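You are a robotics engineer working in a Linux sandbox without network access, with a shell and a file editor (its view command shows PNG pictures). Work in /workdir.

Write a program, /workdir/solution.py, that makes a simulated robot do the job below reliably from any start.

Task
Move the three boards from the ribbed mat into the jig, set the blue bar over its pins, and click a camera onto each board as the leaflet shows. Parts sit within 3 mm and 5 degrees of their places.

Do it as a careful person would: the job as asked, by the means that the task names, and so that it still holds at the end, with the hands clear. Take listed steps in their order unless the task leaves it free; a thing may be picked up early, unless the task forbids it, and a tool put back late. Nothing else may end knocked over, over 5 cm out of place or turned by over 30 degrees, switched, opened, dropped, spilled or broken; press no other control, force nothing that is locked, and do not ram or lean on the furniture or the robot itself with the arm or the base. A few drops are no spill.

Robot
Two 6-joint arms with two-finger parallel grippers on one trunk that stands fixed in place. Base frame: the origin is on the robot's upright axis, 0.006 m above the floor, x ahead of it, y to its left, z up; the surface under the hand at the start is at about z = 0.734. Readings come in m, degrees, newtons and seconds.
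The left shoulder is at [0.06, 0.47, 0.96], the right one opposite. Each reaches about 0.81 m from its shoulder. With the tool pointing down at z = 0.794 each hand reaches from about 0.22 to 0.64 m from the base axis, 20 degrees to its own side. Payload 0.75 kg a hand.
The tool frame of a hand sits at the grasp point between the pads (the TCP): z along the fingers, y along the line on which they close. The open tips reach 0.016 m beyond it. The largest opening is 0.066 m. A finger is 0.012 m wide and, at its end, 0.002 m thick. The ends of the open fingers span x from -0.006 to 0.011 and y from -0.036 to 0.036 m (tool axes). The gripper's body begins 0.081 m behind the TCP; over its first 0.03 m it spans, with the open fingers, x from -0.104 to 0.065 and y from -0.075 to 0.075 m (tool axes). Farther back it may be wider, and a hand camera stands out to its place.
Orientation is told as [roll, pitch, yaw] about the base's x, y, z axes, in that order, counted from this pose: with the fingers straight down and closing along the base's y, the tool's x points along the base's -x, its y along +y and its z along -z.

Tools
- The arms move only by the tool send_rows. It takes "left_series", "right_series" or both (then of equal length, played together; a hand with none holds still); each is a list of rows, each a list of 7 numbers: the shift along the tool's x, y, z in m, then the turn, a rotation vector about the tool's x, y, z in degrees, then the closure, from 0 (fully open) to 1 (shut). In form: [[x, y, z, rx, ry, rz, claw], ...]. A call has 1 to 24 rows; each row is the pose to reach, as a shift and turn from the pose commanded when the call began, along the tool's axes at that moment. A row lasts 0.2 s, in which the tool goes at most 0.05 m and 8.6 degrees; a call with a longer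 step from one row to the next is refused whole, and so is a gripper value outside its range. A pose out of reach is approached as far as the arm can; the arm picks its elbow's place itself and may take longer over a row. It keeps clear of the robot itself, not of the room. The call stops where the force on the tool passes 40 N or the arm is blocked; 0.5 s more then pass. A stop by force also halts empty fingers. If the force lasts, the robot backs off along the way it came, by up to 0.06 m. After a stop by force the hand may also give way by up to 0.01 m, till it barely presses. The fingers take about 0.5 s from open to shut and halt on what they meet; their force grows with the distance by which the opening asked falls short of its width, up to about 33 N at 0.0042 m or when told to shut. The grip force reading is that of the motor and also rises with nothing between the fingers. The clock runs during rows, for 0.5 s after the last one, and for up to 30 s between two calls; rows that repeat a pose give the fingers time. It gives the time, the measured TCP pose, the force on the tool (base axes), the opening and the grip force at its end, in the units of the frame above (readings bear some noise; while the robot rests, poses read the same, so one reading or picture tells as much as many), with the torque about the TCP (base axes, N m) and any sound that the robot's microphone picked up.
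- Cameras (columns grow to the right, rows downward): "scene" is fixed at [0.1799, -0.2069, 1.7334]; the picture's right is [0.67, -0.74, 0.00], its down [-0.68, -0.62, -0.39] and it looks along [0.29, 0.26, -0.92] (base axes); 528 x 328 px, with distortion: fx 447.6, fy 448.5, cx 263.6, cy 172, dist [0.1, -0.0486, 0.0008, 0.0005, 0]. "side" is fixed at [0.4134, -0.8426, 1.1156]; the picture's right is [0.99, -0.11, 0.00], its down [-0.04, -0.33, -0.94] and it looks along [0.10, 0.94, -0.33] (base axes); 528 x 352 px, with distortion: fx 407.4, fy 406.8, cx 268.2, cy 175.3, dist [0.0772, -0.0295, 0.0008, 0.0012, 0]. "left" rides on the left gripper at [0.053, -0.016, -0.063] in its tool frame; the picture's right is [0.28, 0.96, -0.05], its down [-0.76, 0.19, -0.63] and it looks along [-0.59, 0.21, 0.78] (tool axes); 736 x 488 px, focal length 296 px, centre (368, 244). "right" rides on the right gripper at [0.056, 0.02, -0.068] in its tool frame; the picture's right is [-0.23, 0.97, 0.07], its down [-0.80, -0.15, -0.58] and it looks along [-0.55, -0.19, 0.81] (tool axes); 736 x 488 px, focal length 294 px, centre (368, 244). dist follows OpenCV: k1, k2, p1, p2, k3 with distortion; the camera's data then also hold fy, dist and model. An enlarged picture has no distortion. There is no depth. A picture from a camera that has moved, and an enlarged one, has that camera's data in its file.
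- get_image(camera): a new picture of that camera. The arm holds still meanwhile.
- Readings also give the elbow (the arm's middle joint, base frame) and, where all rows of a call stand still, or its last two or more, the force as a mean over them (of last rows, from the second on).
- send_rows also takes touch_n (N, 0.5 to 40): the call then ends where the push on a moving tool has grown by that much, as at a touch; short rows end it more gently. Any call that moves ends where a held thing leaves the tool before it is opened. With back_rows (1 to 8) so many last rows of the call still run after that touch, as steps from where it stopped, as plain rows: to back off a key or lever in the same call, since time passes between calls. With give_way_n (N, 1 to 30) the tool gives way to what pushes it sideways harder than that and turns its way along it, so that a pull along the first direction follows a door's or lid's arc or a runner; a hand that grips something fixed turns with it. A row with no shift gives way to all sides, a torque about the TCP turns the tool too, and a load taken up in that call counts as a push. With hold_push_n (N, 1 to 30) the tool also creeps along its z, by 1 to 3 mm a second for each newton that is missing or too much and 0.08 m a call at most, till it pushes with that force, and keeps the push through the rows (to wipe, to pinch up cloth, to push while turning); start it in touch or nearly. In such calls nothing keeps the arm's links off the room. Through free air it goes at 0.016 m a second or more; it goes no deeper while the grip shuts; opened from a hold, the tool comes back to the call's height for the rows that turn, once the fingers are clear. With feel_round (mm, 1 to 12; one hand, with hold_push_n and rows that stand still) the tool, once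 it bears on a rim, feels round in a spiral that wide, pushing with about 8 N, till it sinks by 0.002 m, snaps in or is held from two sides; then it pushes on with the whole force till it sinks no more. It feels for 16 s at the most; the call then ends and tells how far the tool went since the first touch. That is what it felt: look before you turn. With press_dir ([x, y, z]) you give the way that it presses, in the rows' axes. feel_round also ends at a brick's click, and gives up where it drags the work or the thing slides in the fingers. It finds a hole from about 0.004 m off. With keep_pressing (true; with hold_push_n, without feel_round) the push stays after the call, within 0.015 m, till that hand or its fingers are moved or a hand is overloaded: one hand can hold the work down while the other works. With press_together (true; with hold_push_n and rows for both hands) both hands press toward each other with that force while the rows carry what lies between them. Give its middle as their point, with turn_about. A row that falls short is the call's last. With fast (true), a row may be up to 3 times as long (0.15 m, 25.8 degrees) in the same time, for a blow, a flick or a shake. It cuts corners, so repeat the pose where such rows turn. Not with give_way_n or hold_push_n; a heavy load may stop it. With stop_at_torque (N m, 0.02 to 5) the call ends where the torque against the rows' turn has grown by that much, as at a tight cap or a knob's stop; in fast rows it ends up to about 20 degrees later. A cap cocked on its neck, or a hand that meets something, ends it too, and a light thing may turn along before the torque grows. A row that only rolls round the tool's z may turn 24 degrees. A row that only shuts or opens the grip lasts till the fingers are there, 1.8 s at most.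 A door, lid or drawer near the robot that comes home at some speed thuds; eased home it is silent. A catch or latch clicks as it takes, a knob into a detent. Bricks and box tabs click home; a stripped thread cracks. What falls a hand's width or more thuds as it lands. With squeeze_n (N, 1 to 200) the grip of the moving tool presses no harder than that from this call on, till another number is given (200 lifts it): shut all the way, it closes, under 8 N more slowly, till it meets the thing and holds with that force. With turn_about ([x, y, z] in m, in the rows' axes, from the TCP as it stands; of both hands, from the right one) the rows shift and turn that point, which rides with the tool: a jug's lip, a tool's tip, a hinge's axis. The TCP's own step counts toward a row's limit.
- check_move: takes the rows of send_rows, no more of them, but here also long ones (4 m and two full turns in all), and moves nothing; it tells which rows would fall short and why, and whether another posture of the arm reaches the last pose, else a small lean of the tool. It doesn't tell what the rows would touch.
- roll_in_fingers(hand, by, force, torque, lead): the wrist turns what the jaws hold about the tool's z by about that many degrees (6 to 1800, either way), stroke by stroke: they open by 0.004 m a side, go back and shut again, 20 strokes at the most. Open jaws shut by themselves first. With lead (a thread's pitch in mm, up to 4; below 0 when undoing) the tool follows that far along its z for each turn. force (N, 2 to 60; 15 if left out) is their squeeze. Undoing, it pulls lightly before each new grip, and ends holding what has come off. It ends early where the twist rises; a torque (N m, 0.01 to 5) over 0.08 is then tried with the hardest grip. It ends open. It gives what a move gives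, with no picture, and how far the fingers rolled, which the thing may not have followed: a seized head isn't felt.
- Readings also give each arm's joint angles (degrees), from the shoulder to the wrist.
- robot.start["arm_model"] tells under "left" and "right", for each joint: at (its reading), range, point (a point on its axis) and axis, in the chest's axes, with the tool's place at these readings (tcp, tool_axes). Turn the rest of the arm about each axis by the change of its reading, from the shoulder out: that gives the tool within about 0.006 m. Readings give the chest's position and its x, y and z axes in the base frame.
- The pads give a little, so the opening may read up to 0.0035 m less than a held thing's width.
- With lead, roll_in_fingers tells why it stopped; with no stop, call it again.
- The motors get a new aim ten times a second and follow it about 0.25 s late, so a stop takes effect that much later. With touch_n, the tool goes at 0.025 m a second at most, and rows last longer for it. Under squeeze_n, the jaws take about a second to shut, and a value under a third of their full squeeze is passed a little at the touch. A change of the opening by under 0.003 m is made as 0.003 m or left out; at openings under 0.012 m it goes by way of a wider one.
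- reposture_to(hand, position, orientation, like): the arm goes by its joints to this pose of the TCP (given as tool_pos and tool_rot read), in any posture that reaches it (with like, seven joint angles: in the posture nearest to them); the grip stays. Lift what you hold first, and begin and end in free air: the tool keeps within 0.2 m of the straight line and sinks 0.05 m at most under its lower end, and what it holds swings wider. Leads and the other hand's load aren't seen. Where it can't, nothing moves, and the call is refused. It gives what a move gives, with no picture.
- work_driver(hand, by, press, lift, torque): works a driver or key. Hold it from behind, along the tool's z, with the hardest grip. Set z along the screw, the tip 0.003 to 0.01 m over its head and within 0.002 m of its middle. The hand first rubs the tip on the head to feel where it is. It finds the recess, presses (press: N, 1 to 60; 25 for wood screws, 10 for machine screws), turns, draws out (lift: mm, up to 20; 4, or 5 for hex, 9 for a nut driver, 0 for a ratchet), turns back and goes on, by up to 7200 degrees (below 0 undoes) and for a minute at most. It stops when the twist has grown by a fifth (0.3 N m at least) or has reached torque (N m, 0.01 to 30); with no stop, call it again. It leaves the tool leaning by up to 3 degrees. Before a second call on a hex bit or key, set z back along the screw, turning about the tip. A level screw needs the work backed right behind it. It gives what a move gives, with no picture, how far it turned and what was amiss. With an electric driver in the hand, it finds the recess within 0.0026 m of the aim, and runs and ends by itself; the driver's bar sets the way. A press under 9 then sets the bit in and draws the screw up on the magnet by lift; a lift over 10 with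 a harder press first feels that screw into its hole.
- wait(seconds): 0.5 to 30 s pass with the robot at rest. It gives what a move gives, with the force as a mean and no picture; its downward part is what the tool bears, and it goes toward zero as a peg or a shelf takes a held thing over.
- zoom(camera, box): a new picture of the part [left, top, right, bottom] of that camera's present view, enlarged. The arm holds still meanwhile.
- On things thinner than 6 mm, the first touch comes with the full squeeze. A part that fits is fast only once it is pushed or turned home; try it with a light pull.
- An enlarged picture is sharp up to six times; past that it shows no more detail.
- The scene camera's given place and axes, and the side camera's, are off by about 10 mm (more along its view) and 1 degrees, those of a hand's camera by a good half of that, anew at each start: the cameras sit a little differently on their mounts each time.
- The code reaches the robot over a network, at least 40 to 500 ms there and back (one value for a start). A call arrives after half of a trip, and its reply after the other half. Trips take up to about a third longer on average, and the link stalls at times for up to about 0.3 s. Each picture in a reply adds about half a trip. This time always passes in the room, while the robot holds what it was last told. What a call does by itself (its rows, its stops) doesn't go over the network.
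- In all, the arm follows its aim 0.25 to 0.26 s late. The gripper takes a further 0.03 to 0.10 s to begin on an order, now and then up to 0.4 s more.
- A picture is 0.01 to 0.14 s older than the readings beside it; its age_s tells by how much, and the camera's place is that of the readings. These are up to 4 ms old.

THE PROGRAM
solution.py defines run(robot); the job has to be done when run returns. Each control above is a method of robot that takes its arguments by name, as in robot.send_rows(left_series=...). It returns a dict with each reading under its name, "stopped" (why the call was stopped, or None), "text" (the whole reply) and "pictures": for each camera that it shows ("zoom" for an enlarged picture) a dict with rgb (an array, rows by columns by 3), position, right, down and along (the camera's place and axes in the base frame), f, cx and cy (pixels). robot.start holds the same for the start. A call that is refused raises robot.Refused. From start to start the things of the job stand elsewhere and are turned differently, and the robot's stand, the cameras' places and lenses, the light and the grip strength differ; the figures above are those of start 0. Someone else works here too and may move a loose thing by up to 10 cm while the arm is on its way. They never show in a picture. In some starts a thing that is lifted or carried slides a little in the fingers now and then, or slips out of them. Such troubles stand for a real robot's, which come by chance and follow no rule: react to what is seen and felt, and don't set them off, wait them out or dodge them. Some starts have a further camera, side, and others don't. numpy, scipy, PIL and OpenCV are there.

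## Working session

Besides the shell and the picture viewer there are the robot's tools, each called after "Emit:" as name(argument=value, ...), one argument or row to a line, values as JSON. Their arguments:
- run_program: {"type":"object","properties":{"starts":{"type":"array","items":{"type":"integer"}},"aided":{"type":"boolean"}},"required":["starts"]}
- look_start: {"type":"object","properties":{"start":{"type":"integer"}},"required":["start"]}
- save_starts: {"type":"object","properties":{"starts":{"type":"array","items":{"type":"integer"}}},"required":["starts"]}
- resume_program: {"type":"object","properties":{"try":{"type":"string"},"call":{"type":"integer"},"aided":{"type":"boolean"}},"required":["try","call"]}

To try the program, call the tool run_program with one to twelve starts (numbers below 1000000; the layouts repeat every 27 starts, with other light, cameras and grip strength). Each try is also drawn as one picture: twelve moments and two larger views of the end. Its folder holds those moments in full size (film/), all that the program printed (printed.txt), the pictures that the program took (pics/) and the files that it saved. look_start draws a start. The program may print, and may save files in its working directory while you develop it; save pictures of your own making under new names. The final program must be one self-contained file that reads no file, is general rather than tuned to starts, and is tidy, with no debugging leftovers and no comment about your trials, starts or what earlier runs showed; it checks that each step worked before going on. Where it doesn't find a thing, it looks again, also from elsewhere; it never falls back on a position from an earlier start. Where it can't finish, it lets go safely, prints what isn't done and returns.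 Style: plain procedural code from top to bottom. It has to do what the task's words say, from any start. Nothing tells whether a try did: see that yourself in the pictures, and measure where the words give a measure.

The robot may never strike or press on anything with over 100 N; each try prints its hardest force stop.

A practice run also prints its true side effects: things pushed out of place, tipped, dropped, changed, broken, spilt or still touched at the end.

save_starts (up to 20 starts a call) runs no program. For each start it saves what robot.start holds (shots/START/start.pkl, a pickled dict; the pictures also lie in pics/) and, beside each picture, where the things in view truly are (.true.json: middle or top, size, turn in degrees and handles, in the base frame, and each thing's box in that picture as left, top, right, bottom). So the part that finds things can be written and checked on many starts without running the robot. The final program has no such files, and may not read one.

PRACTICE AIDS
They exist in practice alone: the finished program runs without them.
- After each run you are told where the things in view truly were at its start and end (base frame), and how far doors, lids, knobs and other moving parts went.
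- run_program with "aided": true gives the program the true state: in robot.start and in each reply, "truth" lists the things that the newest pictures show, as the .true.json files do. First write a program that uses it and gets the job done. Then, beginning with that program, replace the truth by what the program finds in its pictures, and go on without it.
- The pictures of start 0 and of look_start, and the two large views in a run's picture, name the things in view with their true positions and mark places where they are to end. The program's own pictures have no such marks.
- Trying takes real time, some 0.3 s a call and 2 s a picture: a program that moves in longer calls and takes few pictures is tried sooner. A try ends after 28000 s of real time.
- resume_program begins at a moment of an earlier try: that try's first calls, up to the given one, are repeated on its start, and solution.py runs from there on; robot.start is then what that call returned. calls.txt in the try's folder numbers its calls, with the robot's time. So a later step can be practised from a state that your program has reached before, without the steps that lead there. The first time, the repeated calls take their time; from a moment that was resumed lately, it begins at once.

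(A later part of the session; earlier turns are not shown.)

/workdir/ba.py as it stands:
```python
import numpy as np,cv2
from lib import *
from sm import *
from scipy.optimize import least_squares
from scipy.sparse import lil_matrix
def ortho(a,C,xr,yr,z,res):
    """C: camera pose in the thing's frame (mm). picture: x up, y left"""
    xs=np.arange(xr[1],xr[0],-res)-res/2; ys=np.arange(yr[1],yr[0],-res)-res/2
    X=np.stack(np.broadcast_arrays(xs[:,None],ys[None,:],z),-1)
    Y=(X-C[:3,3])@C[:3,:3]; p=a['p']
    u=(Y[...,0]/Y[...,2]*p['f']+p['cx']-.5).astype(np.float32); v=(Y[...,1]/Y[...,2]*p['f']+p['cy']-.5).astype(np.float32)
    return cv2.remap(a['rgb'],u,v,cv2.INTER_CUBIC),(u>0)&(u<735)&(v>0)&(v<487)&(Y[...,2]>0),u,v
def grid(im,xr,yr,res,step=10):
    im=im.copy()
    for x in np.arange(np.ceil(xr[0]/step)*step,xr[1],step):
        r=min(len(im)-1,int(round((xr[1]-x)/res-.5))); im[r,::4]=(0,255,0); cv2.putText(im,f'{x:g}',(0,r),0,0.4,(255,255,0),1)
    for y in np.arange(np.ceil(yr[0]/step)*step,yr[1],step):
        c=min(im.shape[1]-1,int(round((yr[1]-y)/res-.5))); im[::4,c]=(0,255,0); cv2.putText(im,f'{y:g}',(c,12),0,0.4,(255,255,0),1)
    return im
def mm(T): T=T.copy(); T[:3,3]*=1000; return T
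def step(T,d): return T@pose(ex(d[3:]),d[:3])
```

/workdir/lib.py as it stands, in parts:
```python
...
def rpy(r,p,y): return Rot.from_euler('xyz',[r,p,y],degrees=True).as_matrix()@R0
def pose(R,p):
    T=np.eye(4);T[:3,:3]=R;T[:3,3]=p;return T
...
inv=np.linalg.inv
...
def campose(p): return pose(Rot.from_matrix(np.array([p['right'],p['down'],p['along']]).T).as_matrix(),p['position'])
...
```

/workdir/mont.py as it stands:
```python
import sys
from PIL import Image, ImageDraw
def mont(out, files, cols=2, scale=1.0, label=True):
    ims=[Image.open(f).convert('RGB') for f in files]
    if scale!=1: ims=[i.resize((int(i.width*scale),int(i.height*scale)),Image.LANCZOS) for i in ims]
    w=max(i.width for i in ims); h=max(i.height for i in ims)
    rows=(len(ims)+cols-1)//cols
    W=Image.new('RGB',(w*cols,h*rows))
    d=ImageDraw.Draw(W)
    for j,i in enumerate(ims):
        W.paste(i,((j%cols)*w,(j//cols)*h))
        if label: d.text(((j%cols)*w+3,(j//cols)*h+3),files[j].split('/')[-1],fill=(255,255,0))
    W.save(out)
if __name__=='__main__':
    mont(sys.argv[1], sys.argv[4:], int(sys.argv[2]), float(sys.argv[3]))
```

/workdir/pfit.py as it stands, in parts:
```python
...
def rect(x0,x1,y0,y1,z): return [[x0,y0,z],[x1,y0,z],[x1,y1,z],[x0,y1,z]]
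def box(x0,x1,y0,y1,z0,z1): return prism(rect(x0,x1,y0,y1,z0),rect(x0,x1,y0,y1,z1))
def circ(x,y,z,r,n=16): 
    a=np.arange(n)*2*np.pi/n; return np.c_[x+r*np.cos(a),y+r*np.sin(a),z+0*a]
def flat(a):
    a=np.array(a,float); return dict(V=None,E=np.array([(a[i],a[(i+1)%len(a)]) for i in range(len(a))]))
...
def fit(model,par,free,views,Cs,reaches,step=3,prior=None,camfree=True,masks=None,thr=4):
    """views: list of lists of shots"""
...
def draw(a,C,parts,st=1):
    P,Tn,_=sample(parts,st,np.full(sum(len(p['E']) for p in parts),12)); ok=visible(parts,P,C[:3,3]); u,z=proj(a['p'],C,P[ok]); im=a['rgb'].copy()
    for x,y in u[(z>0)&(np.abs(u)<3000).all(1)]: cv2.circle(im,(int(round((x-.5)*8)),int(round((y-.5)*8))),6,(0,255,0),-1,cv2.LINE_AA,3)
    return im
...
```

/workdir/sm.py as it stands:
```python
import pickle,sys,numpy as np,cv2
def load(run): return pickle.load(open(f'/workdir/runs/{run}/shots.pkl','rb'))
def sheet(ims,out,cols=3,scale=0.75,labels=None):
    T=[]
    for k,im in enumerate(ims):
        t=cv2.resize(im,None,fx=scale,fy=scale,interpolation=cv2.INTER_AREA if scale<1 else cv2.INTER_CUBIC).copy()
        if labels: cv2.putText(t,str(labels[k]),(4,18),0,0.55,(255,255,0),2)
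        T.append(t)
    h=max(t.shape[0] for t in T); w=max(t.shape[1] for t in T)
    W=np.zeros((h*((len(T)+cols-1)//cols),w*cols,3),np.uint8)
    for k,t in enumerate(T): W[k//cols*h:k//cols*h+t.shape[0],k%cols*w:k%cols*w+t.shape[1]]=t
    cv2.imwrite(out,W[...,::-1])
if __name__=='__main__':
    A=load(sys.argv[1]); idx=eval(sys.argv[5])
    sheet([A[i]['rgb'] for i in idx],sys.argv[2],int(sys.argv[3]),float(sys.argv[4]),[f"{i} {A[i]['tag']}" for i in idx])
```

View /workdir/v/a.png

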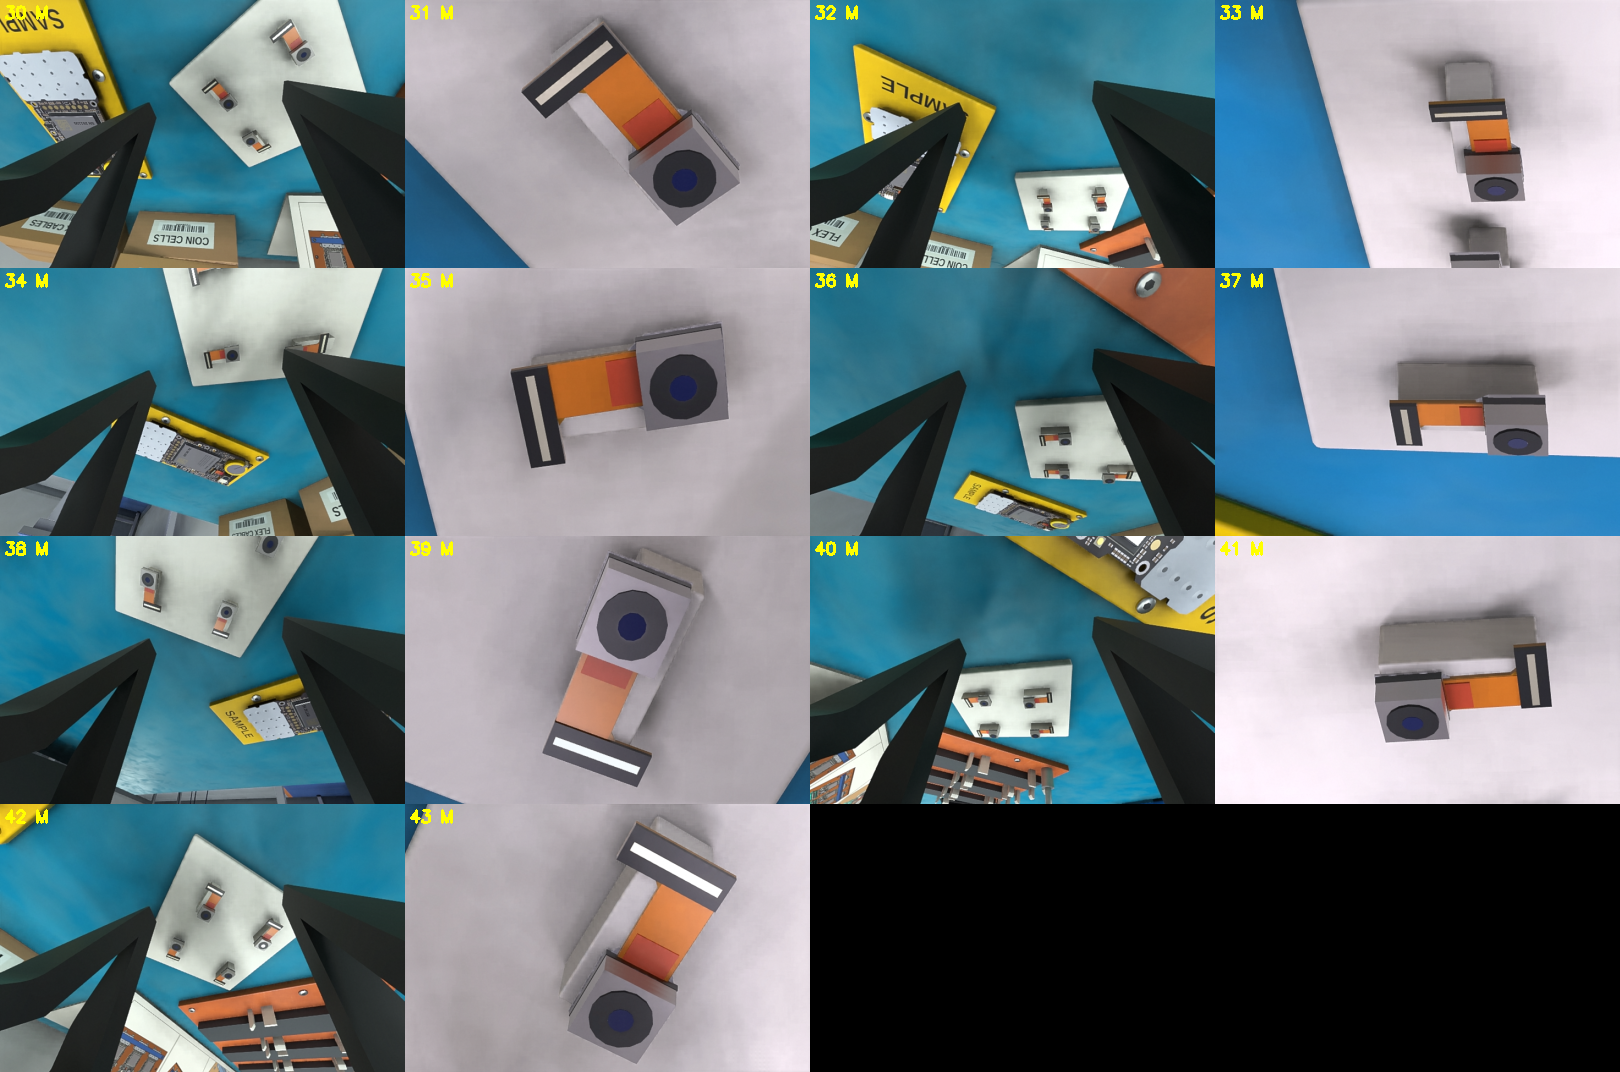

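View /workdir/v/b.png

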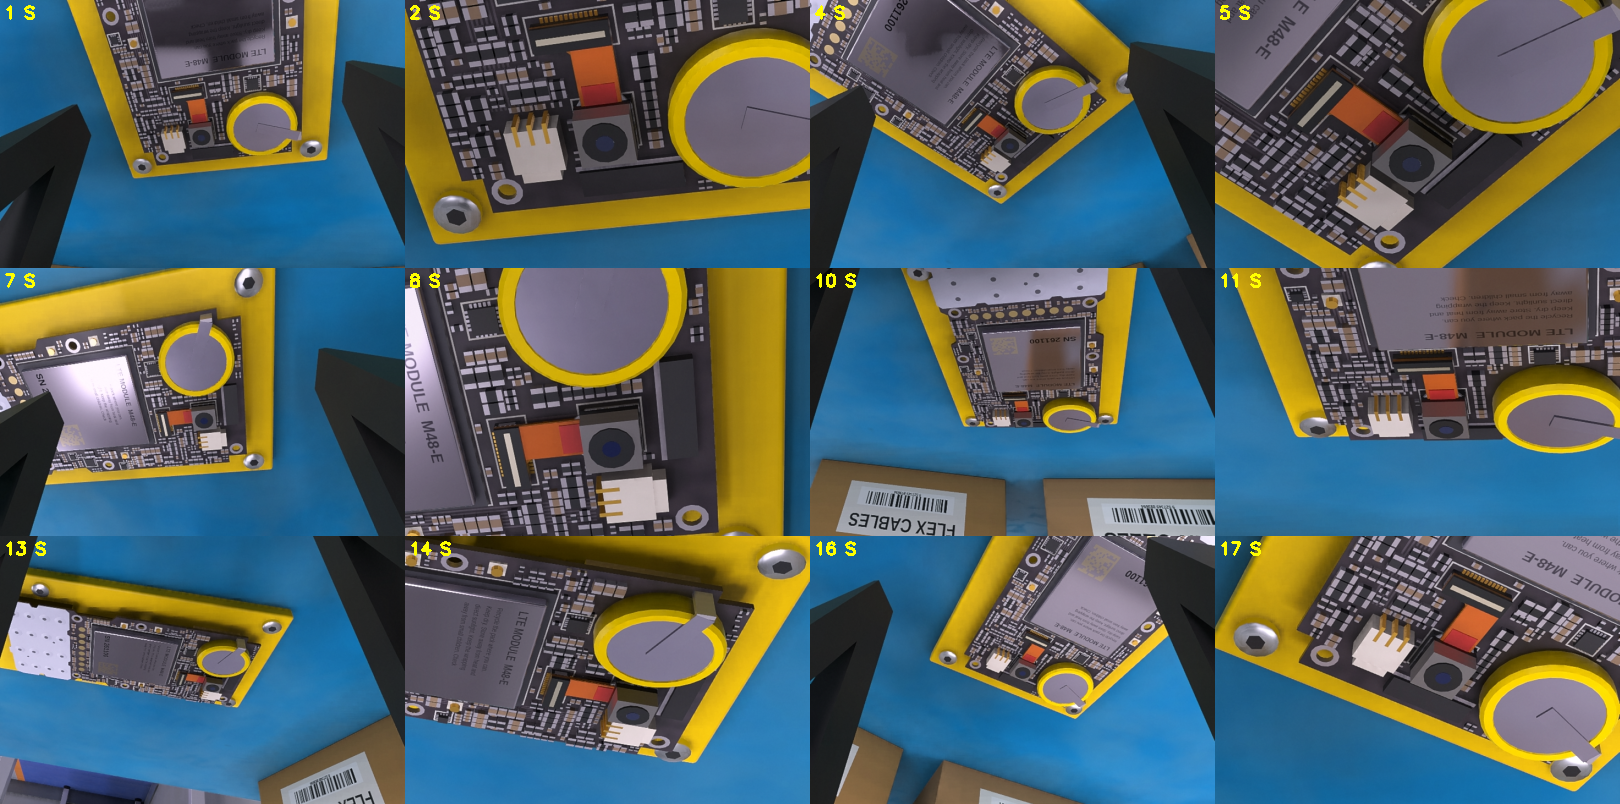

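```bash
cd /workdir && python3 sm.py 007_start10 v/a.png 2 1 "[33,35,37,41]" && python3 -c "
from sm import *
A=load('007_start10')
for i in range(30,44,2):
    a=A[i]; print(i,a['p']['position'],a['p']['f'],A[i+1]['p']['f'],[ (t['centre'],t['yaw']) for t in (a['truth'] or []) if 'scanner' in t['name']])
"
```

```text
30 [ 0.4719 -0.4938  0.8581] 303.6 1821.1 [([0.499, -0.463, 0.755], -61.0), ([0.519, -0.505, 0.755], -63.0), ([0.546, -0.438, 0.755], 112.0), ([0.562, -0.485, 0.755], 118.0)]
32 [ 0.3856 -0.5635  0.8414] 303.6 1821.1 [([0.499, -0.463, 0.755], -61.0), ([0.519, -0.505, 0.755], -63.0), ([0.546, -0.438, 0.755], 112.0), ([0.562, -0.485, 0.755], 118.0)]
34 [ 0.5056 -0.4614  0.8584] 303.6 1822.3 [([0.499, -0.463, 0.755], -61.0), ([0.519, -0.505, 0.755], -63.0), ([0.546, -0.438, 0.755], 112.0), ([0.562, -0.485, 0.755], 118.0)]
36 [ 0.4539 -0.3757  0.837 ] 303.6 1821.1 [([0.499, -0.463, 0.755], -61.0), ([0.519, -0.505, 0.755], -63.0), ([0.546, -0.438, 0.755], 112.0), ([0.562, -0.485, 0.755], 118.0)]
38 [ 0.5472 -0.4715  0.8569] 303.6 1822.3 [([0.499, -0.463, 0.755], -61.0), ([0.519, -0.505, 0.755], -63.0), ([0.546, -0.438, 0.755], 112.0), ([0.562, -0.485, 0.755], 118.0)]
40 [ 0.5566 -0.5971  0.8419] 303.6 1821.1 [([0.499, -0.463, 0.755], -61.0), ([0.519, -0.505, 0.755], -63.0), ([0.546, -0.438, 0.755], 112.0), ([0.562, -0.485, 0.755], 118.0)]
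42 [ 0.4889 -0.5421  0.8509] 303.6 1821.1 [([0.499, -0.463, 0.755], -61.0), ([0.519, -0.505, 0.755], -63.0), ([0.546, -0.438, 0.755], 112.0), ([0.562, -0.485, 0.755], 118.0)]
```

View /workdir/v/a.png

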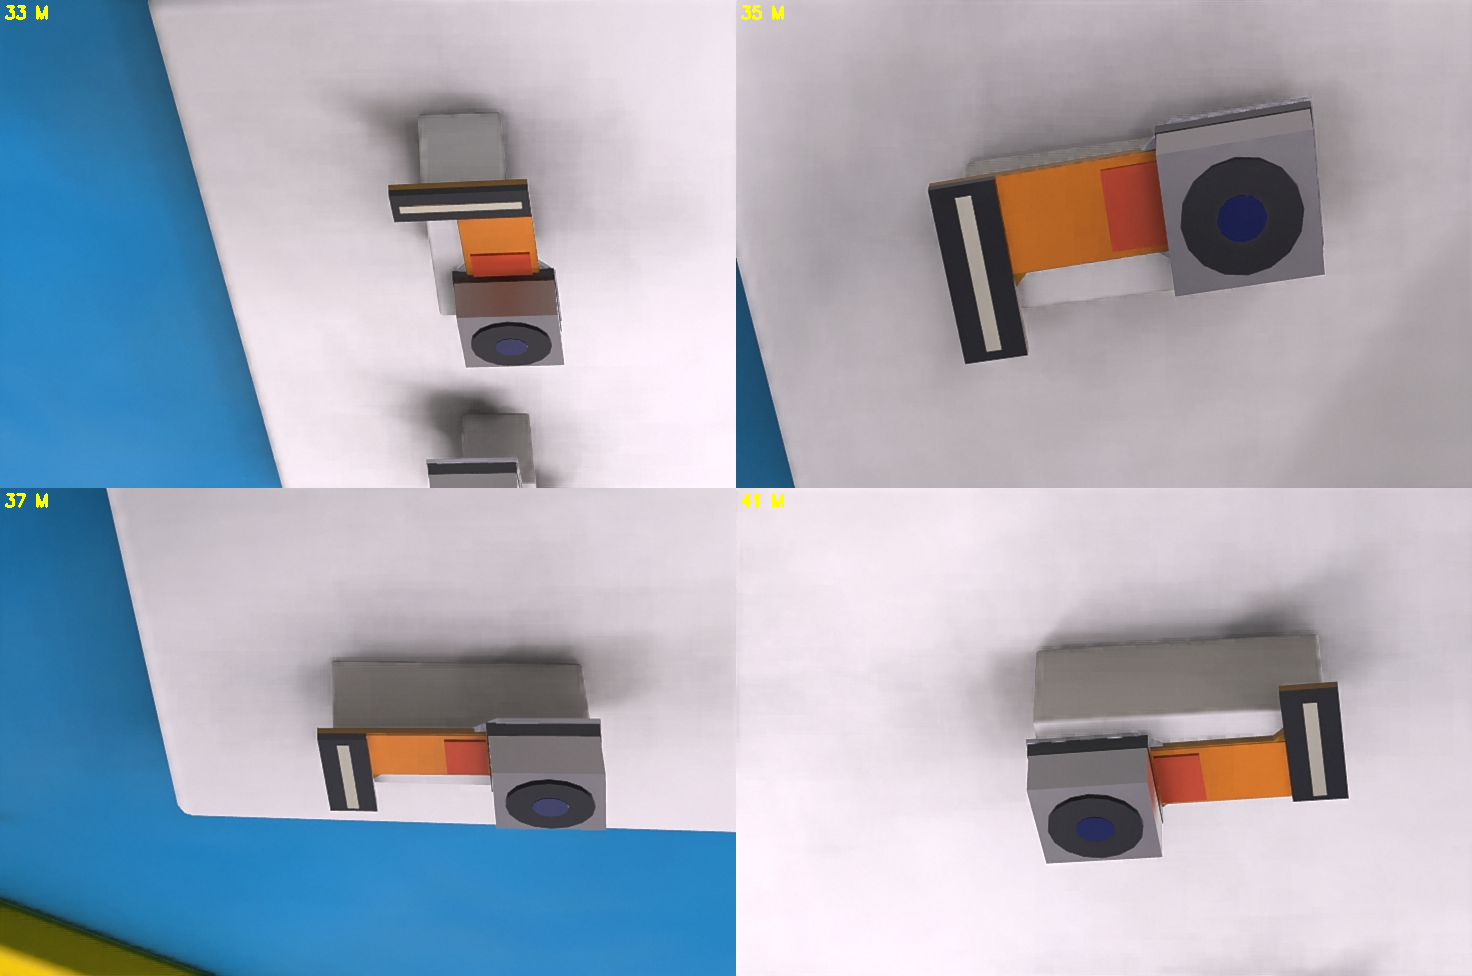

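```bash
cd /workdir && cat > fit_mod.py <<'E'
from pfit import *
A=load('007_start10')
par=dict(h=4.25,hz=4.4,hb=1.2,lr=3.45,lz=5,br=1.35,p0=-17.4,p1=-13.9,p2=-8,p3=3,pz=1,pb=0.3,s0=-16.1,s1=-15.2,s2=-7.2,s3=2.2,f0=-3,f1=3,fz=0.3,r0=-7.4,r1=-2.5,r2=2.5,rz=.5)
def module(q):
    h=q['h']
    P=[box(-h,h,-h,h,q['hb'],q['hz']),box(-h,h,-h,h,0,q['hb'])]; P[1]['E']=P[1]['E'][:4]
    P+=[flat(circ(0,0,q['lz'],q['lr'],16)),flat(circ(0,0,q['lz'],q['br'],16))]
    P+=[box(q['p0'],q['p1'],q['p2'],q['p3'],q['pb'],q['pz']),flat(rect(q['s0'],q['s1'],q['s2'],q['s3'],q['pz']))]
    P+=[flat(rect(q['p1'],-h,q['f0'],q['f1'],q['fz'])),flat(rect(q['r0'],-h,q['r1'],q['r2'],q['rz']))]
    P[-2]['E']=P[-2]['E'][[0,2]]; P[-1]['E']=P[-1]['E'][[0,2,3]]
    return P
if __name__=='__main__':
  views=[[A[i]] for i in range(31,44,2)]
  # lens px, stripe centre px (in 0.55-scale tile coordinates)
  px=[((279,180),(169,76)),((281,191),(253,114)),((278,120),(133,149)),((302,175),(191,160)),((227,91),(192,222)),((197,187),(318,143)),((214,216),(271,65))]
  Cs=[]
  for (a,),(l,s) in zip(views,px):
    C=mm(campose(a['p'])); p=a['p']
    def hit(u,z):
        d=C[:3,:3]@[(u[0]/.55-p['cx'])/p['f'],(u[1]/.55-p['cy'])/p['f'],1]; return C[:3,3]+d*(z-C[2,3])/d[2]
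    L,S=hit(l,758),hit(s,754); d=L-S; print(np.hypot(*d[:2]))
    k=15.85/np.hypot(*d[:2])
    yaw=np.arctan2(d[1],d[0])-np.arctan2(2.5,15.65); M=pose(ex([0,0,yaw]),L-[0,0,5]); C=inv(M)@C; C[:3,3]=[0,0,5]+(C[:3,3]-[0,0,5])*k; Cs.append(C)
  par,Cs=fit(module,par,[k for k in par if k!='p0'],views,Cs,[.8,.8,.5,.5,.4,.3,.3,.2,.2,.15,.15],step=.3,thr=3)
  print({k:round(float(v),2) for k,v in par.items()})
  pickle.dump((par,Cs),open('mod1.pkl','wb'))
  sheet([draw(views[v][0],Cs[v],module(par)) for v in (0,1,3,5)],'v/a.png',2,1)
  for v,C in zip(views,Cs): print(np.round(C[:3,3],1),np.round(np.degrees(rv(campose(v[0]['p'])[:3,:3]@C[:3,:3].T)),1))
E
python3 fit_mod.py
```

```text
15.961666170706987
15.651939464003824
16.339437324859208
16.771046457372226
16.763765074455623
16.31061045701664
16.216014489198166
0.8 4239 1.31 | 0.8 4298 1.22 | 0.5 4288 0.39 | 0.5 4271 0.36 | 0.4 4270 0.31 | 0.3 4247 0.25 | 0.3 4241 0.24 | 0.2 4035 0.19 | 0.2 4011 0.18 | 0.15 3842 0.15 | 0.15 3824 0.14 | 
{'h': 4.15, 'hz': 4.04, 'hb': 1.01, 'lr': 3.35, 'lz': 4.44, 'br': 1.35, 'p0': -17.4, 'p1': -13.53, 'p2': -8.05, 'p3': 3.05, 'pz': 0.77, 'pb': 0.23, 's0': -15.94, 's1': -15.0, 's2': -7.43, 's3': 2.36, 'f0': -3.04, 'f1': 3.04, 'fz': 0.25, 'r0': -7.59, 'r1': -2.49, 'r2': 2.48, 'rz': 0.36}
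[-42.8  28.1 100.5] [-0.1  0.3 30. ]
[-152.5    6.    83.6] [ 0.1  0.7 30.3]
[  1.5  41.  101. ] [-0.2  0.  30.1]
[ -5.2 141.3  80. ] [-0.4 -0.2 30.2]
[32.7 13.2 99.7] [-0.8  0.1 30.1]
[-16.  -98.1  88.3] [ 1.7  1.4 30. ]
[-50.5 -21.4  93. ] [-0.2  1.1 30.1]
```

View /workdir/v/a.png

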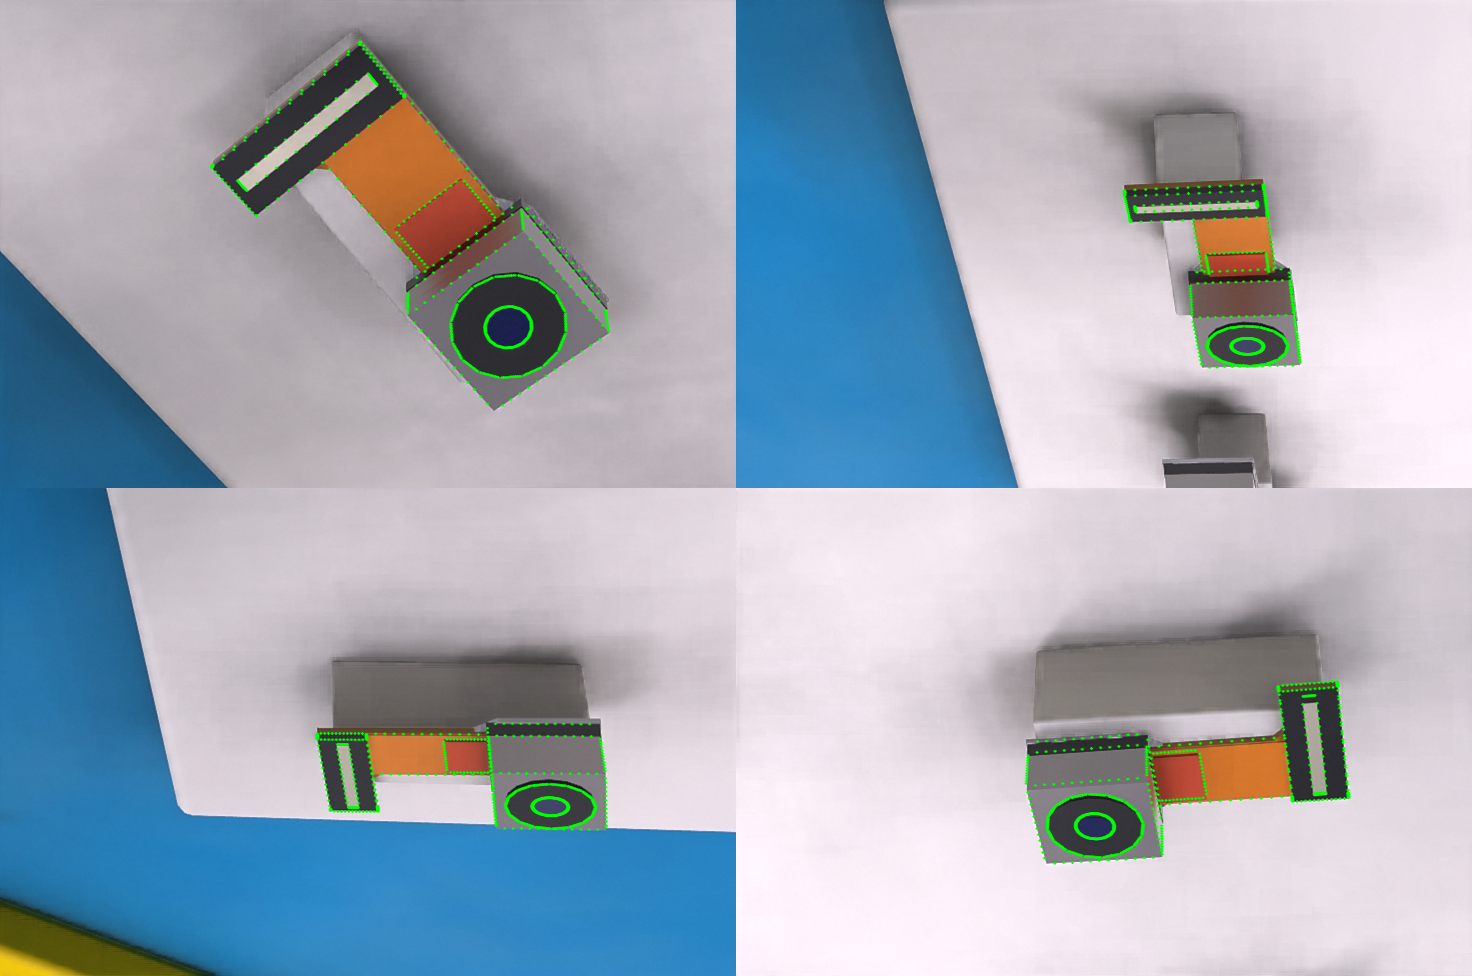

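```bash
cd /workdir
python3 -c "
from sm import *
A=load('006_start10')
for i,a in enumerate(A): print(i,a['tag'],a['h'],a['p']['f'],a['read'][a['h']+'_width'],end=' | ')
"; python3 mont.py v/a.png 4 0.55 shots/{0,1,2,3,4,5}/pics/000_{left,right}.png
```

```text
0 fing0 left 262.3 0.066 | 1 tip0 left 1311.3 0.066 | 2 tip0 left 1311.3 0.066 | 3 fing0.3 left 262.3 0.0459 | 4 fing0.6 left 262.3 0.0258 | 5 fing0.85 left 262.3 0.0099 | 6 tip0.85 left 1049.0 0.0099 | 7 fing1.0 left 262.3 0.0 | 8 tip1.0 left 1049.0 0.0 | 9 fing0 right 303.6 0.066 | 10 tip0 right 1518.0 0.066 | 11 tip0 right 1518.0 0.066 | 12 fing0.3 right 303.6 0.0459 | 13 fing0.6 right 303.6 0.0258 | 14 fing0.85 right 303.6 0.0099 | 15 tip0.85 right 1214.4 0.0099 | 16 fing1.0 right 303.6 0.0 | 17 tip1.0 right 1214.4 0.0 | 18 b90 left 262.3 0.0656 | 19 b0 left 262.3 0.0656 | 20 b0z left 472.1 0.0656 | 21 m right 303.6 0.066 | 22 m right 1821.1 0.066 | 23 m right 1821.1 0.066 | 24 jig right 303.6 0.066 | 
```

View /workdir/v/a.png

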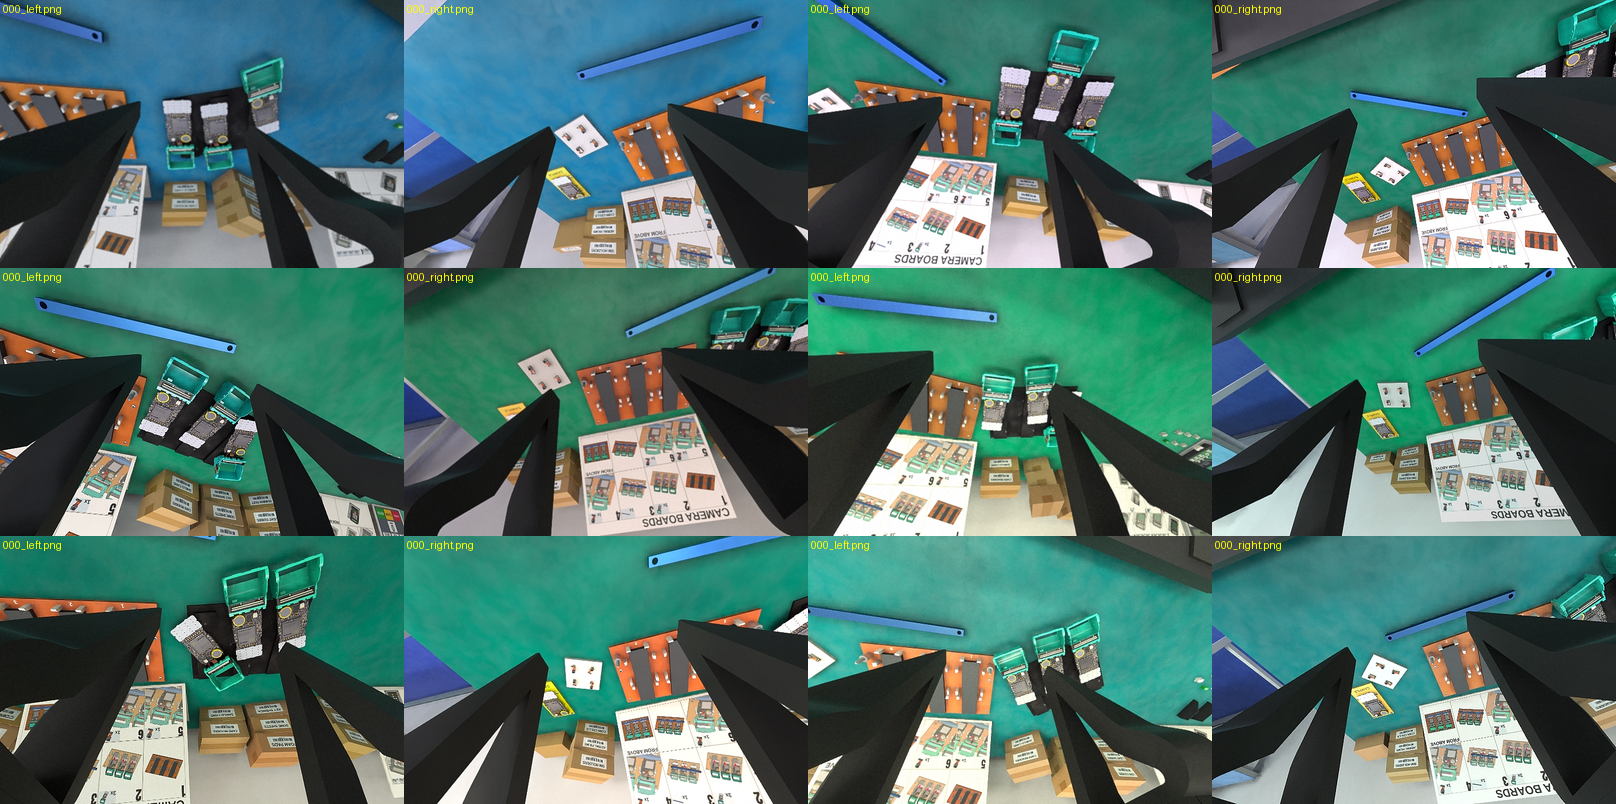

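```bash
cd /workdir && python3 -c "
from sm import *
A=load('006_start10')
idx=[9,10,11,13,14,15,16,17,6]
sheet([(255*(A[i]['rgb']/255.)**0.55).astype(np.uint8) for i in idx],'v/a.png',3,0.72,[str(i)+A[i]['tag'] for i in idx])
import pickle
from lib import *
for i in range(12):
  s=pickle.load(open(f'shots/{i}/start.pkl','rb'))
  for h in ('left','right'):
    X=inv(pose(rpy(*s[h+'_tool_rot']),s[h+'_tool_pos']))@campose(s['pictures'][h]); print(h[0],np.round(X[:3,3]*1000,1),np.round(X[:3,2],2),s['pictures'][h]['f'],end='  ')
  print()
"
```

```text
l [ 52.9 -16.1 -63.1] [-0.59  0.21  0.78] 296.0  r [ 55.2  19.1 -69.1] [-0.55 -0.19  0.81] 293.9  
l [ 50.1 -12.8 -62. ] [-0.57  0.18  0.8 ] 279.4  r [ 49.2   6.2 -65.5] [-0.57 -0.13  0.81] 283.6  
l [ 44.5 -10.  -61.7] [-0.58  0.19  0.8 ] 287.7  r [ 53.7   8.7 -69.2] [-0.6  -0.16  0.78] 293.9  
l [ 49.7 -10.2 -63.1] [-0.61  0.22  0.76] 255.6  r [ 41.4  16.  -64. ] [-0.61 -0.23  0.76] 282.7  
l [ 49.  -17.1 -66.2] [-0.61  0.15  0.78] 320.6  r [ 47.7  12.8 -65.8] [-0.65 -0.12  0.75] 280.1  
l [ 50.2 -11.9 -62.9] [-0.54  0.21  0.82] 272.9  r [ 48.3  11.  -66.1] [-0.61 -0.16  0.78] 319.7  
l [ 52.4 -10.5 -62.4] [-0.51  0.14  0.85] 279.7  r [ 53.8  14.8 -69. ] [-0.61 -0.17  0.77] 261.3  
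l [ 51.9 -16.3 -66.8] [-0.55  0.2   0.81] 265.9  r [ 45.8  15.  -67.3] [-0.51 -0.21  0.83] 318.6  
l [ 52.3 -10.1 -63.4] [-0.53  0.16  0.83] 320.1  r [ 51.5   7.4 -68.7] [-0.62 -0.15  0.77] 305.0  
l [ 50.6  -9.9 -67.1] [-0.51  0.17  0.84] 322.8  r [ 48.3  13.5 -65. ] [-0.62 -0.14  0.77] 259.8  
l [ 47.6  -9.6 -63.3] [-0.6   0.23  0.76] 262.3  r [ 43.2  13.  -64. ] [-0.6  -0.21  0.77] 303.6  
l [ 50.9 -10.2 -62. ] [-0.53  0.13  0.83] 274.0  r [ 49.2  16.5 -68.6] [-0.59 -0.2   0.78] 316.9  
```

View /workdir/v/a.png

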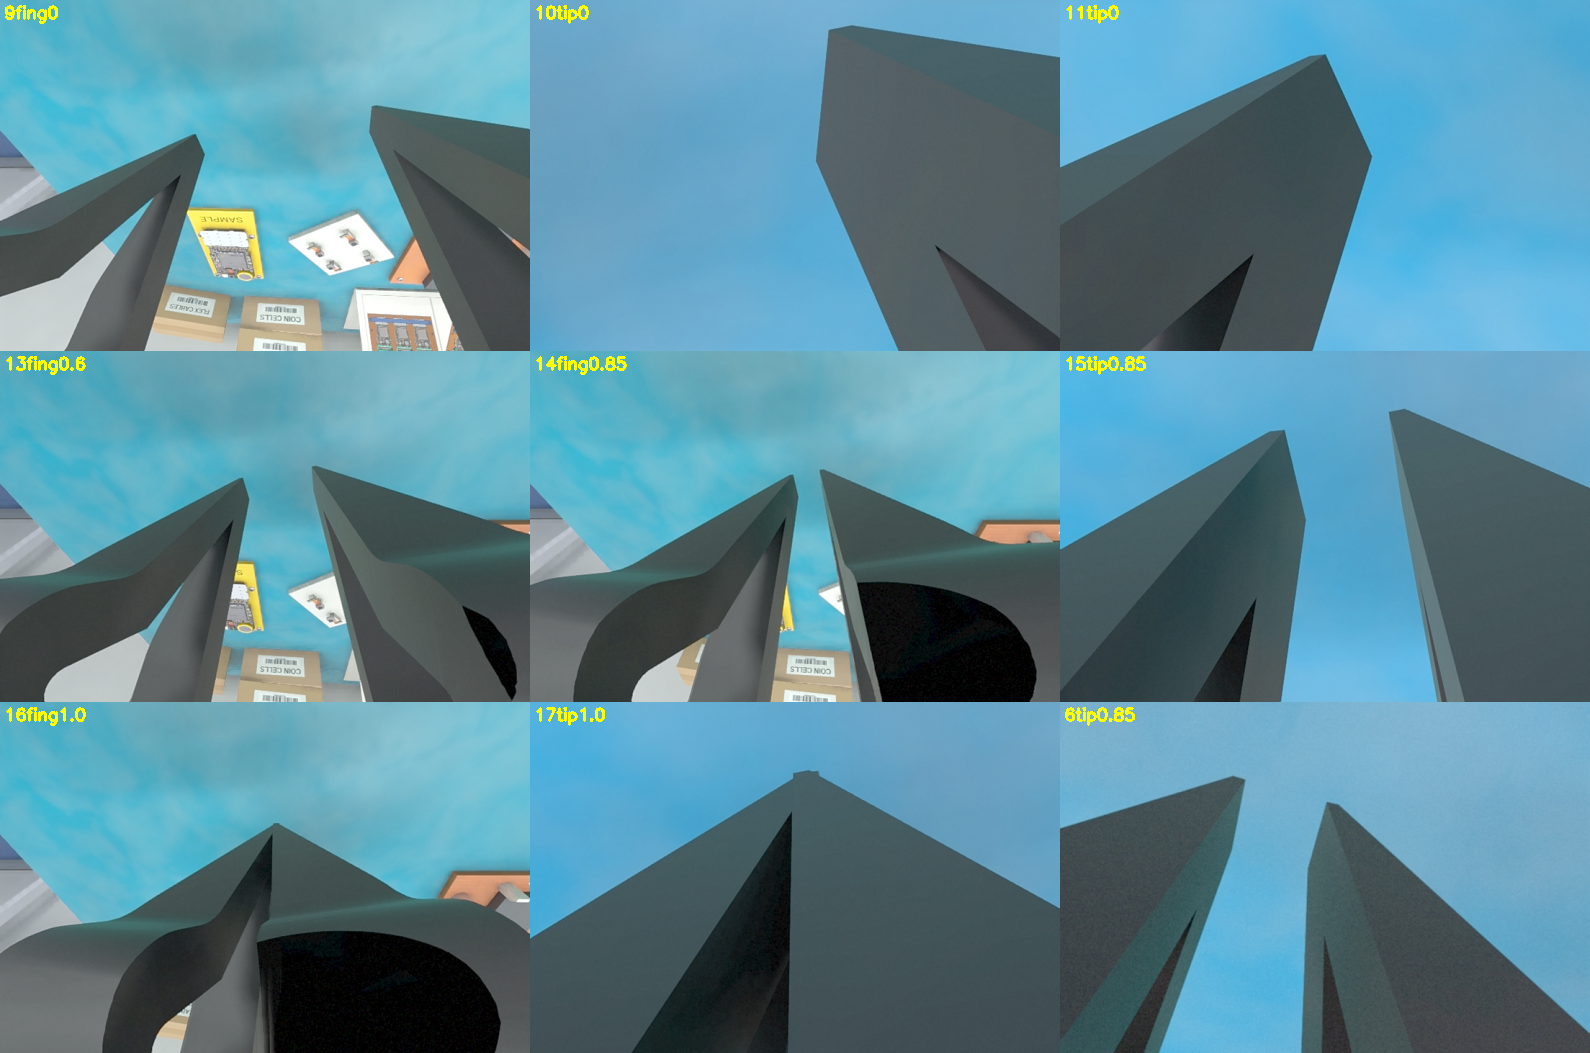

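```bash
cd /workdir && cat > fit_fing.py <<'E'
from ba import *
A=load('006_start10')
def tri(obs):
    # obs: (shot, u, v, side); returns the corner for the +y finger with y counted from w/2
    M=[];b=[]
    for i,u,v in obs:
        a=A[i];h=a['h'];p=a['p']; X=mm(inv(pose(rpy(*a['read'][h+'_tool_rot']),a['read'][h+'_tool_pos']))@campose(p))
        d=X[:3,:3]@[(u-p['cx'])/p['f'],(v-p['cy'])/p['f'],1]; d/=np.linalg.norm(d); w=a['read'][h+'_width']*500
        print(i,w,np.round(X[:3,3]+d*(16-X[2,3])/d[2],1))
s=1/.72
tri([(10,(829-530)*s,30*s),(10,(852-530)*s,25*s),(10,(816-530)*s,161*s),(11,(1326-1060)*s,54*s),(11,(1310-1060)*s,56*s),(11,(1372-1060)*s,156*s),
 (15,(1285-1060)*s,(430-351)*s),(15,(1305-1060)*s,(520-351)*s),(15,(1389-1060)*s,(412-351)*s)])
E
python3 fit_fing.py
```

```text
10 33.0 [ 7.1 36.8 16. ]
10 33.0 [ 7.2 38.4 16. ]
10 33.0 [-3.5 36.7 16. ]
11 33.0 [  7.3 -32.5  16. ]
11 33.0 [  7.4 -34.   16. ]
11 33.0 [ -3.1 -32.5  16. ]
15 4.95 [ 7.  -3.2 16. ]
15 4.95 [-3.4 -3.3 16. ]
15 4.95 [ 7.2  7.1 16. ]
```

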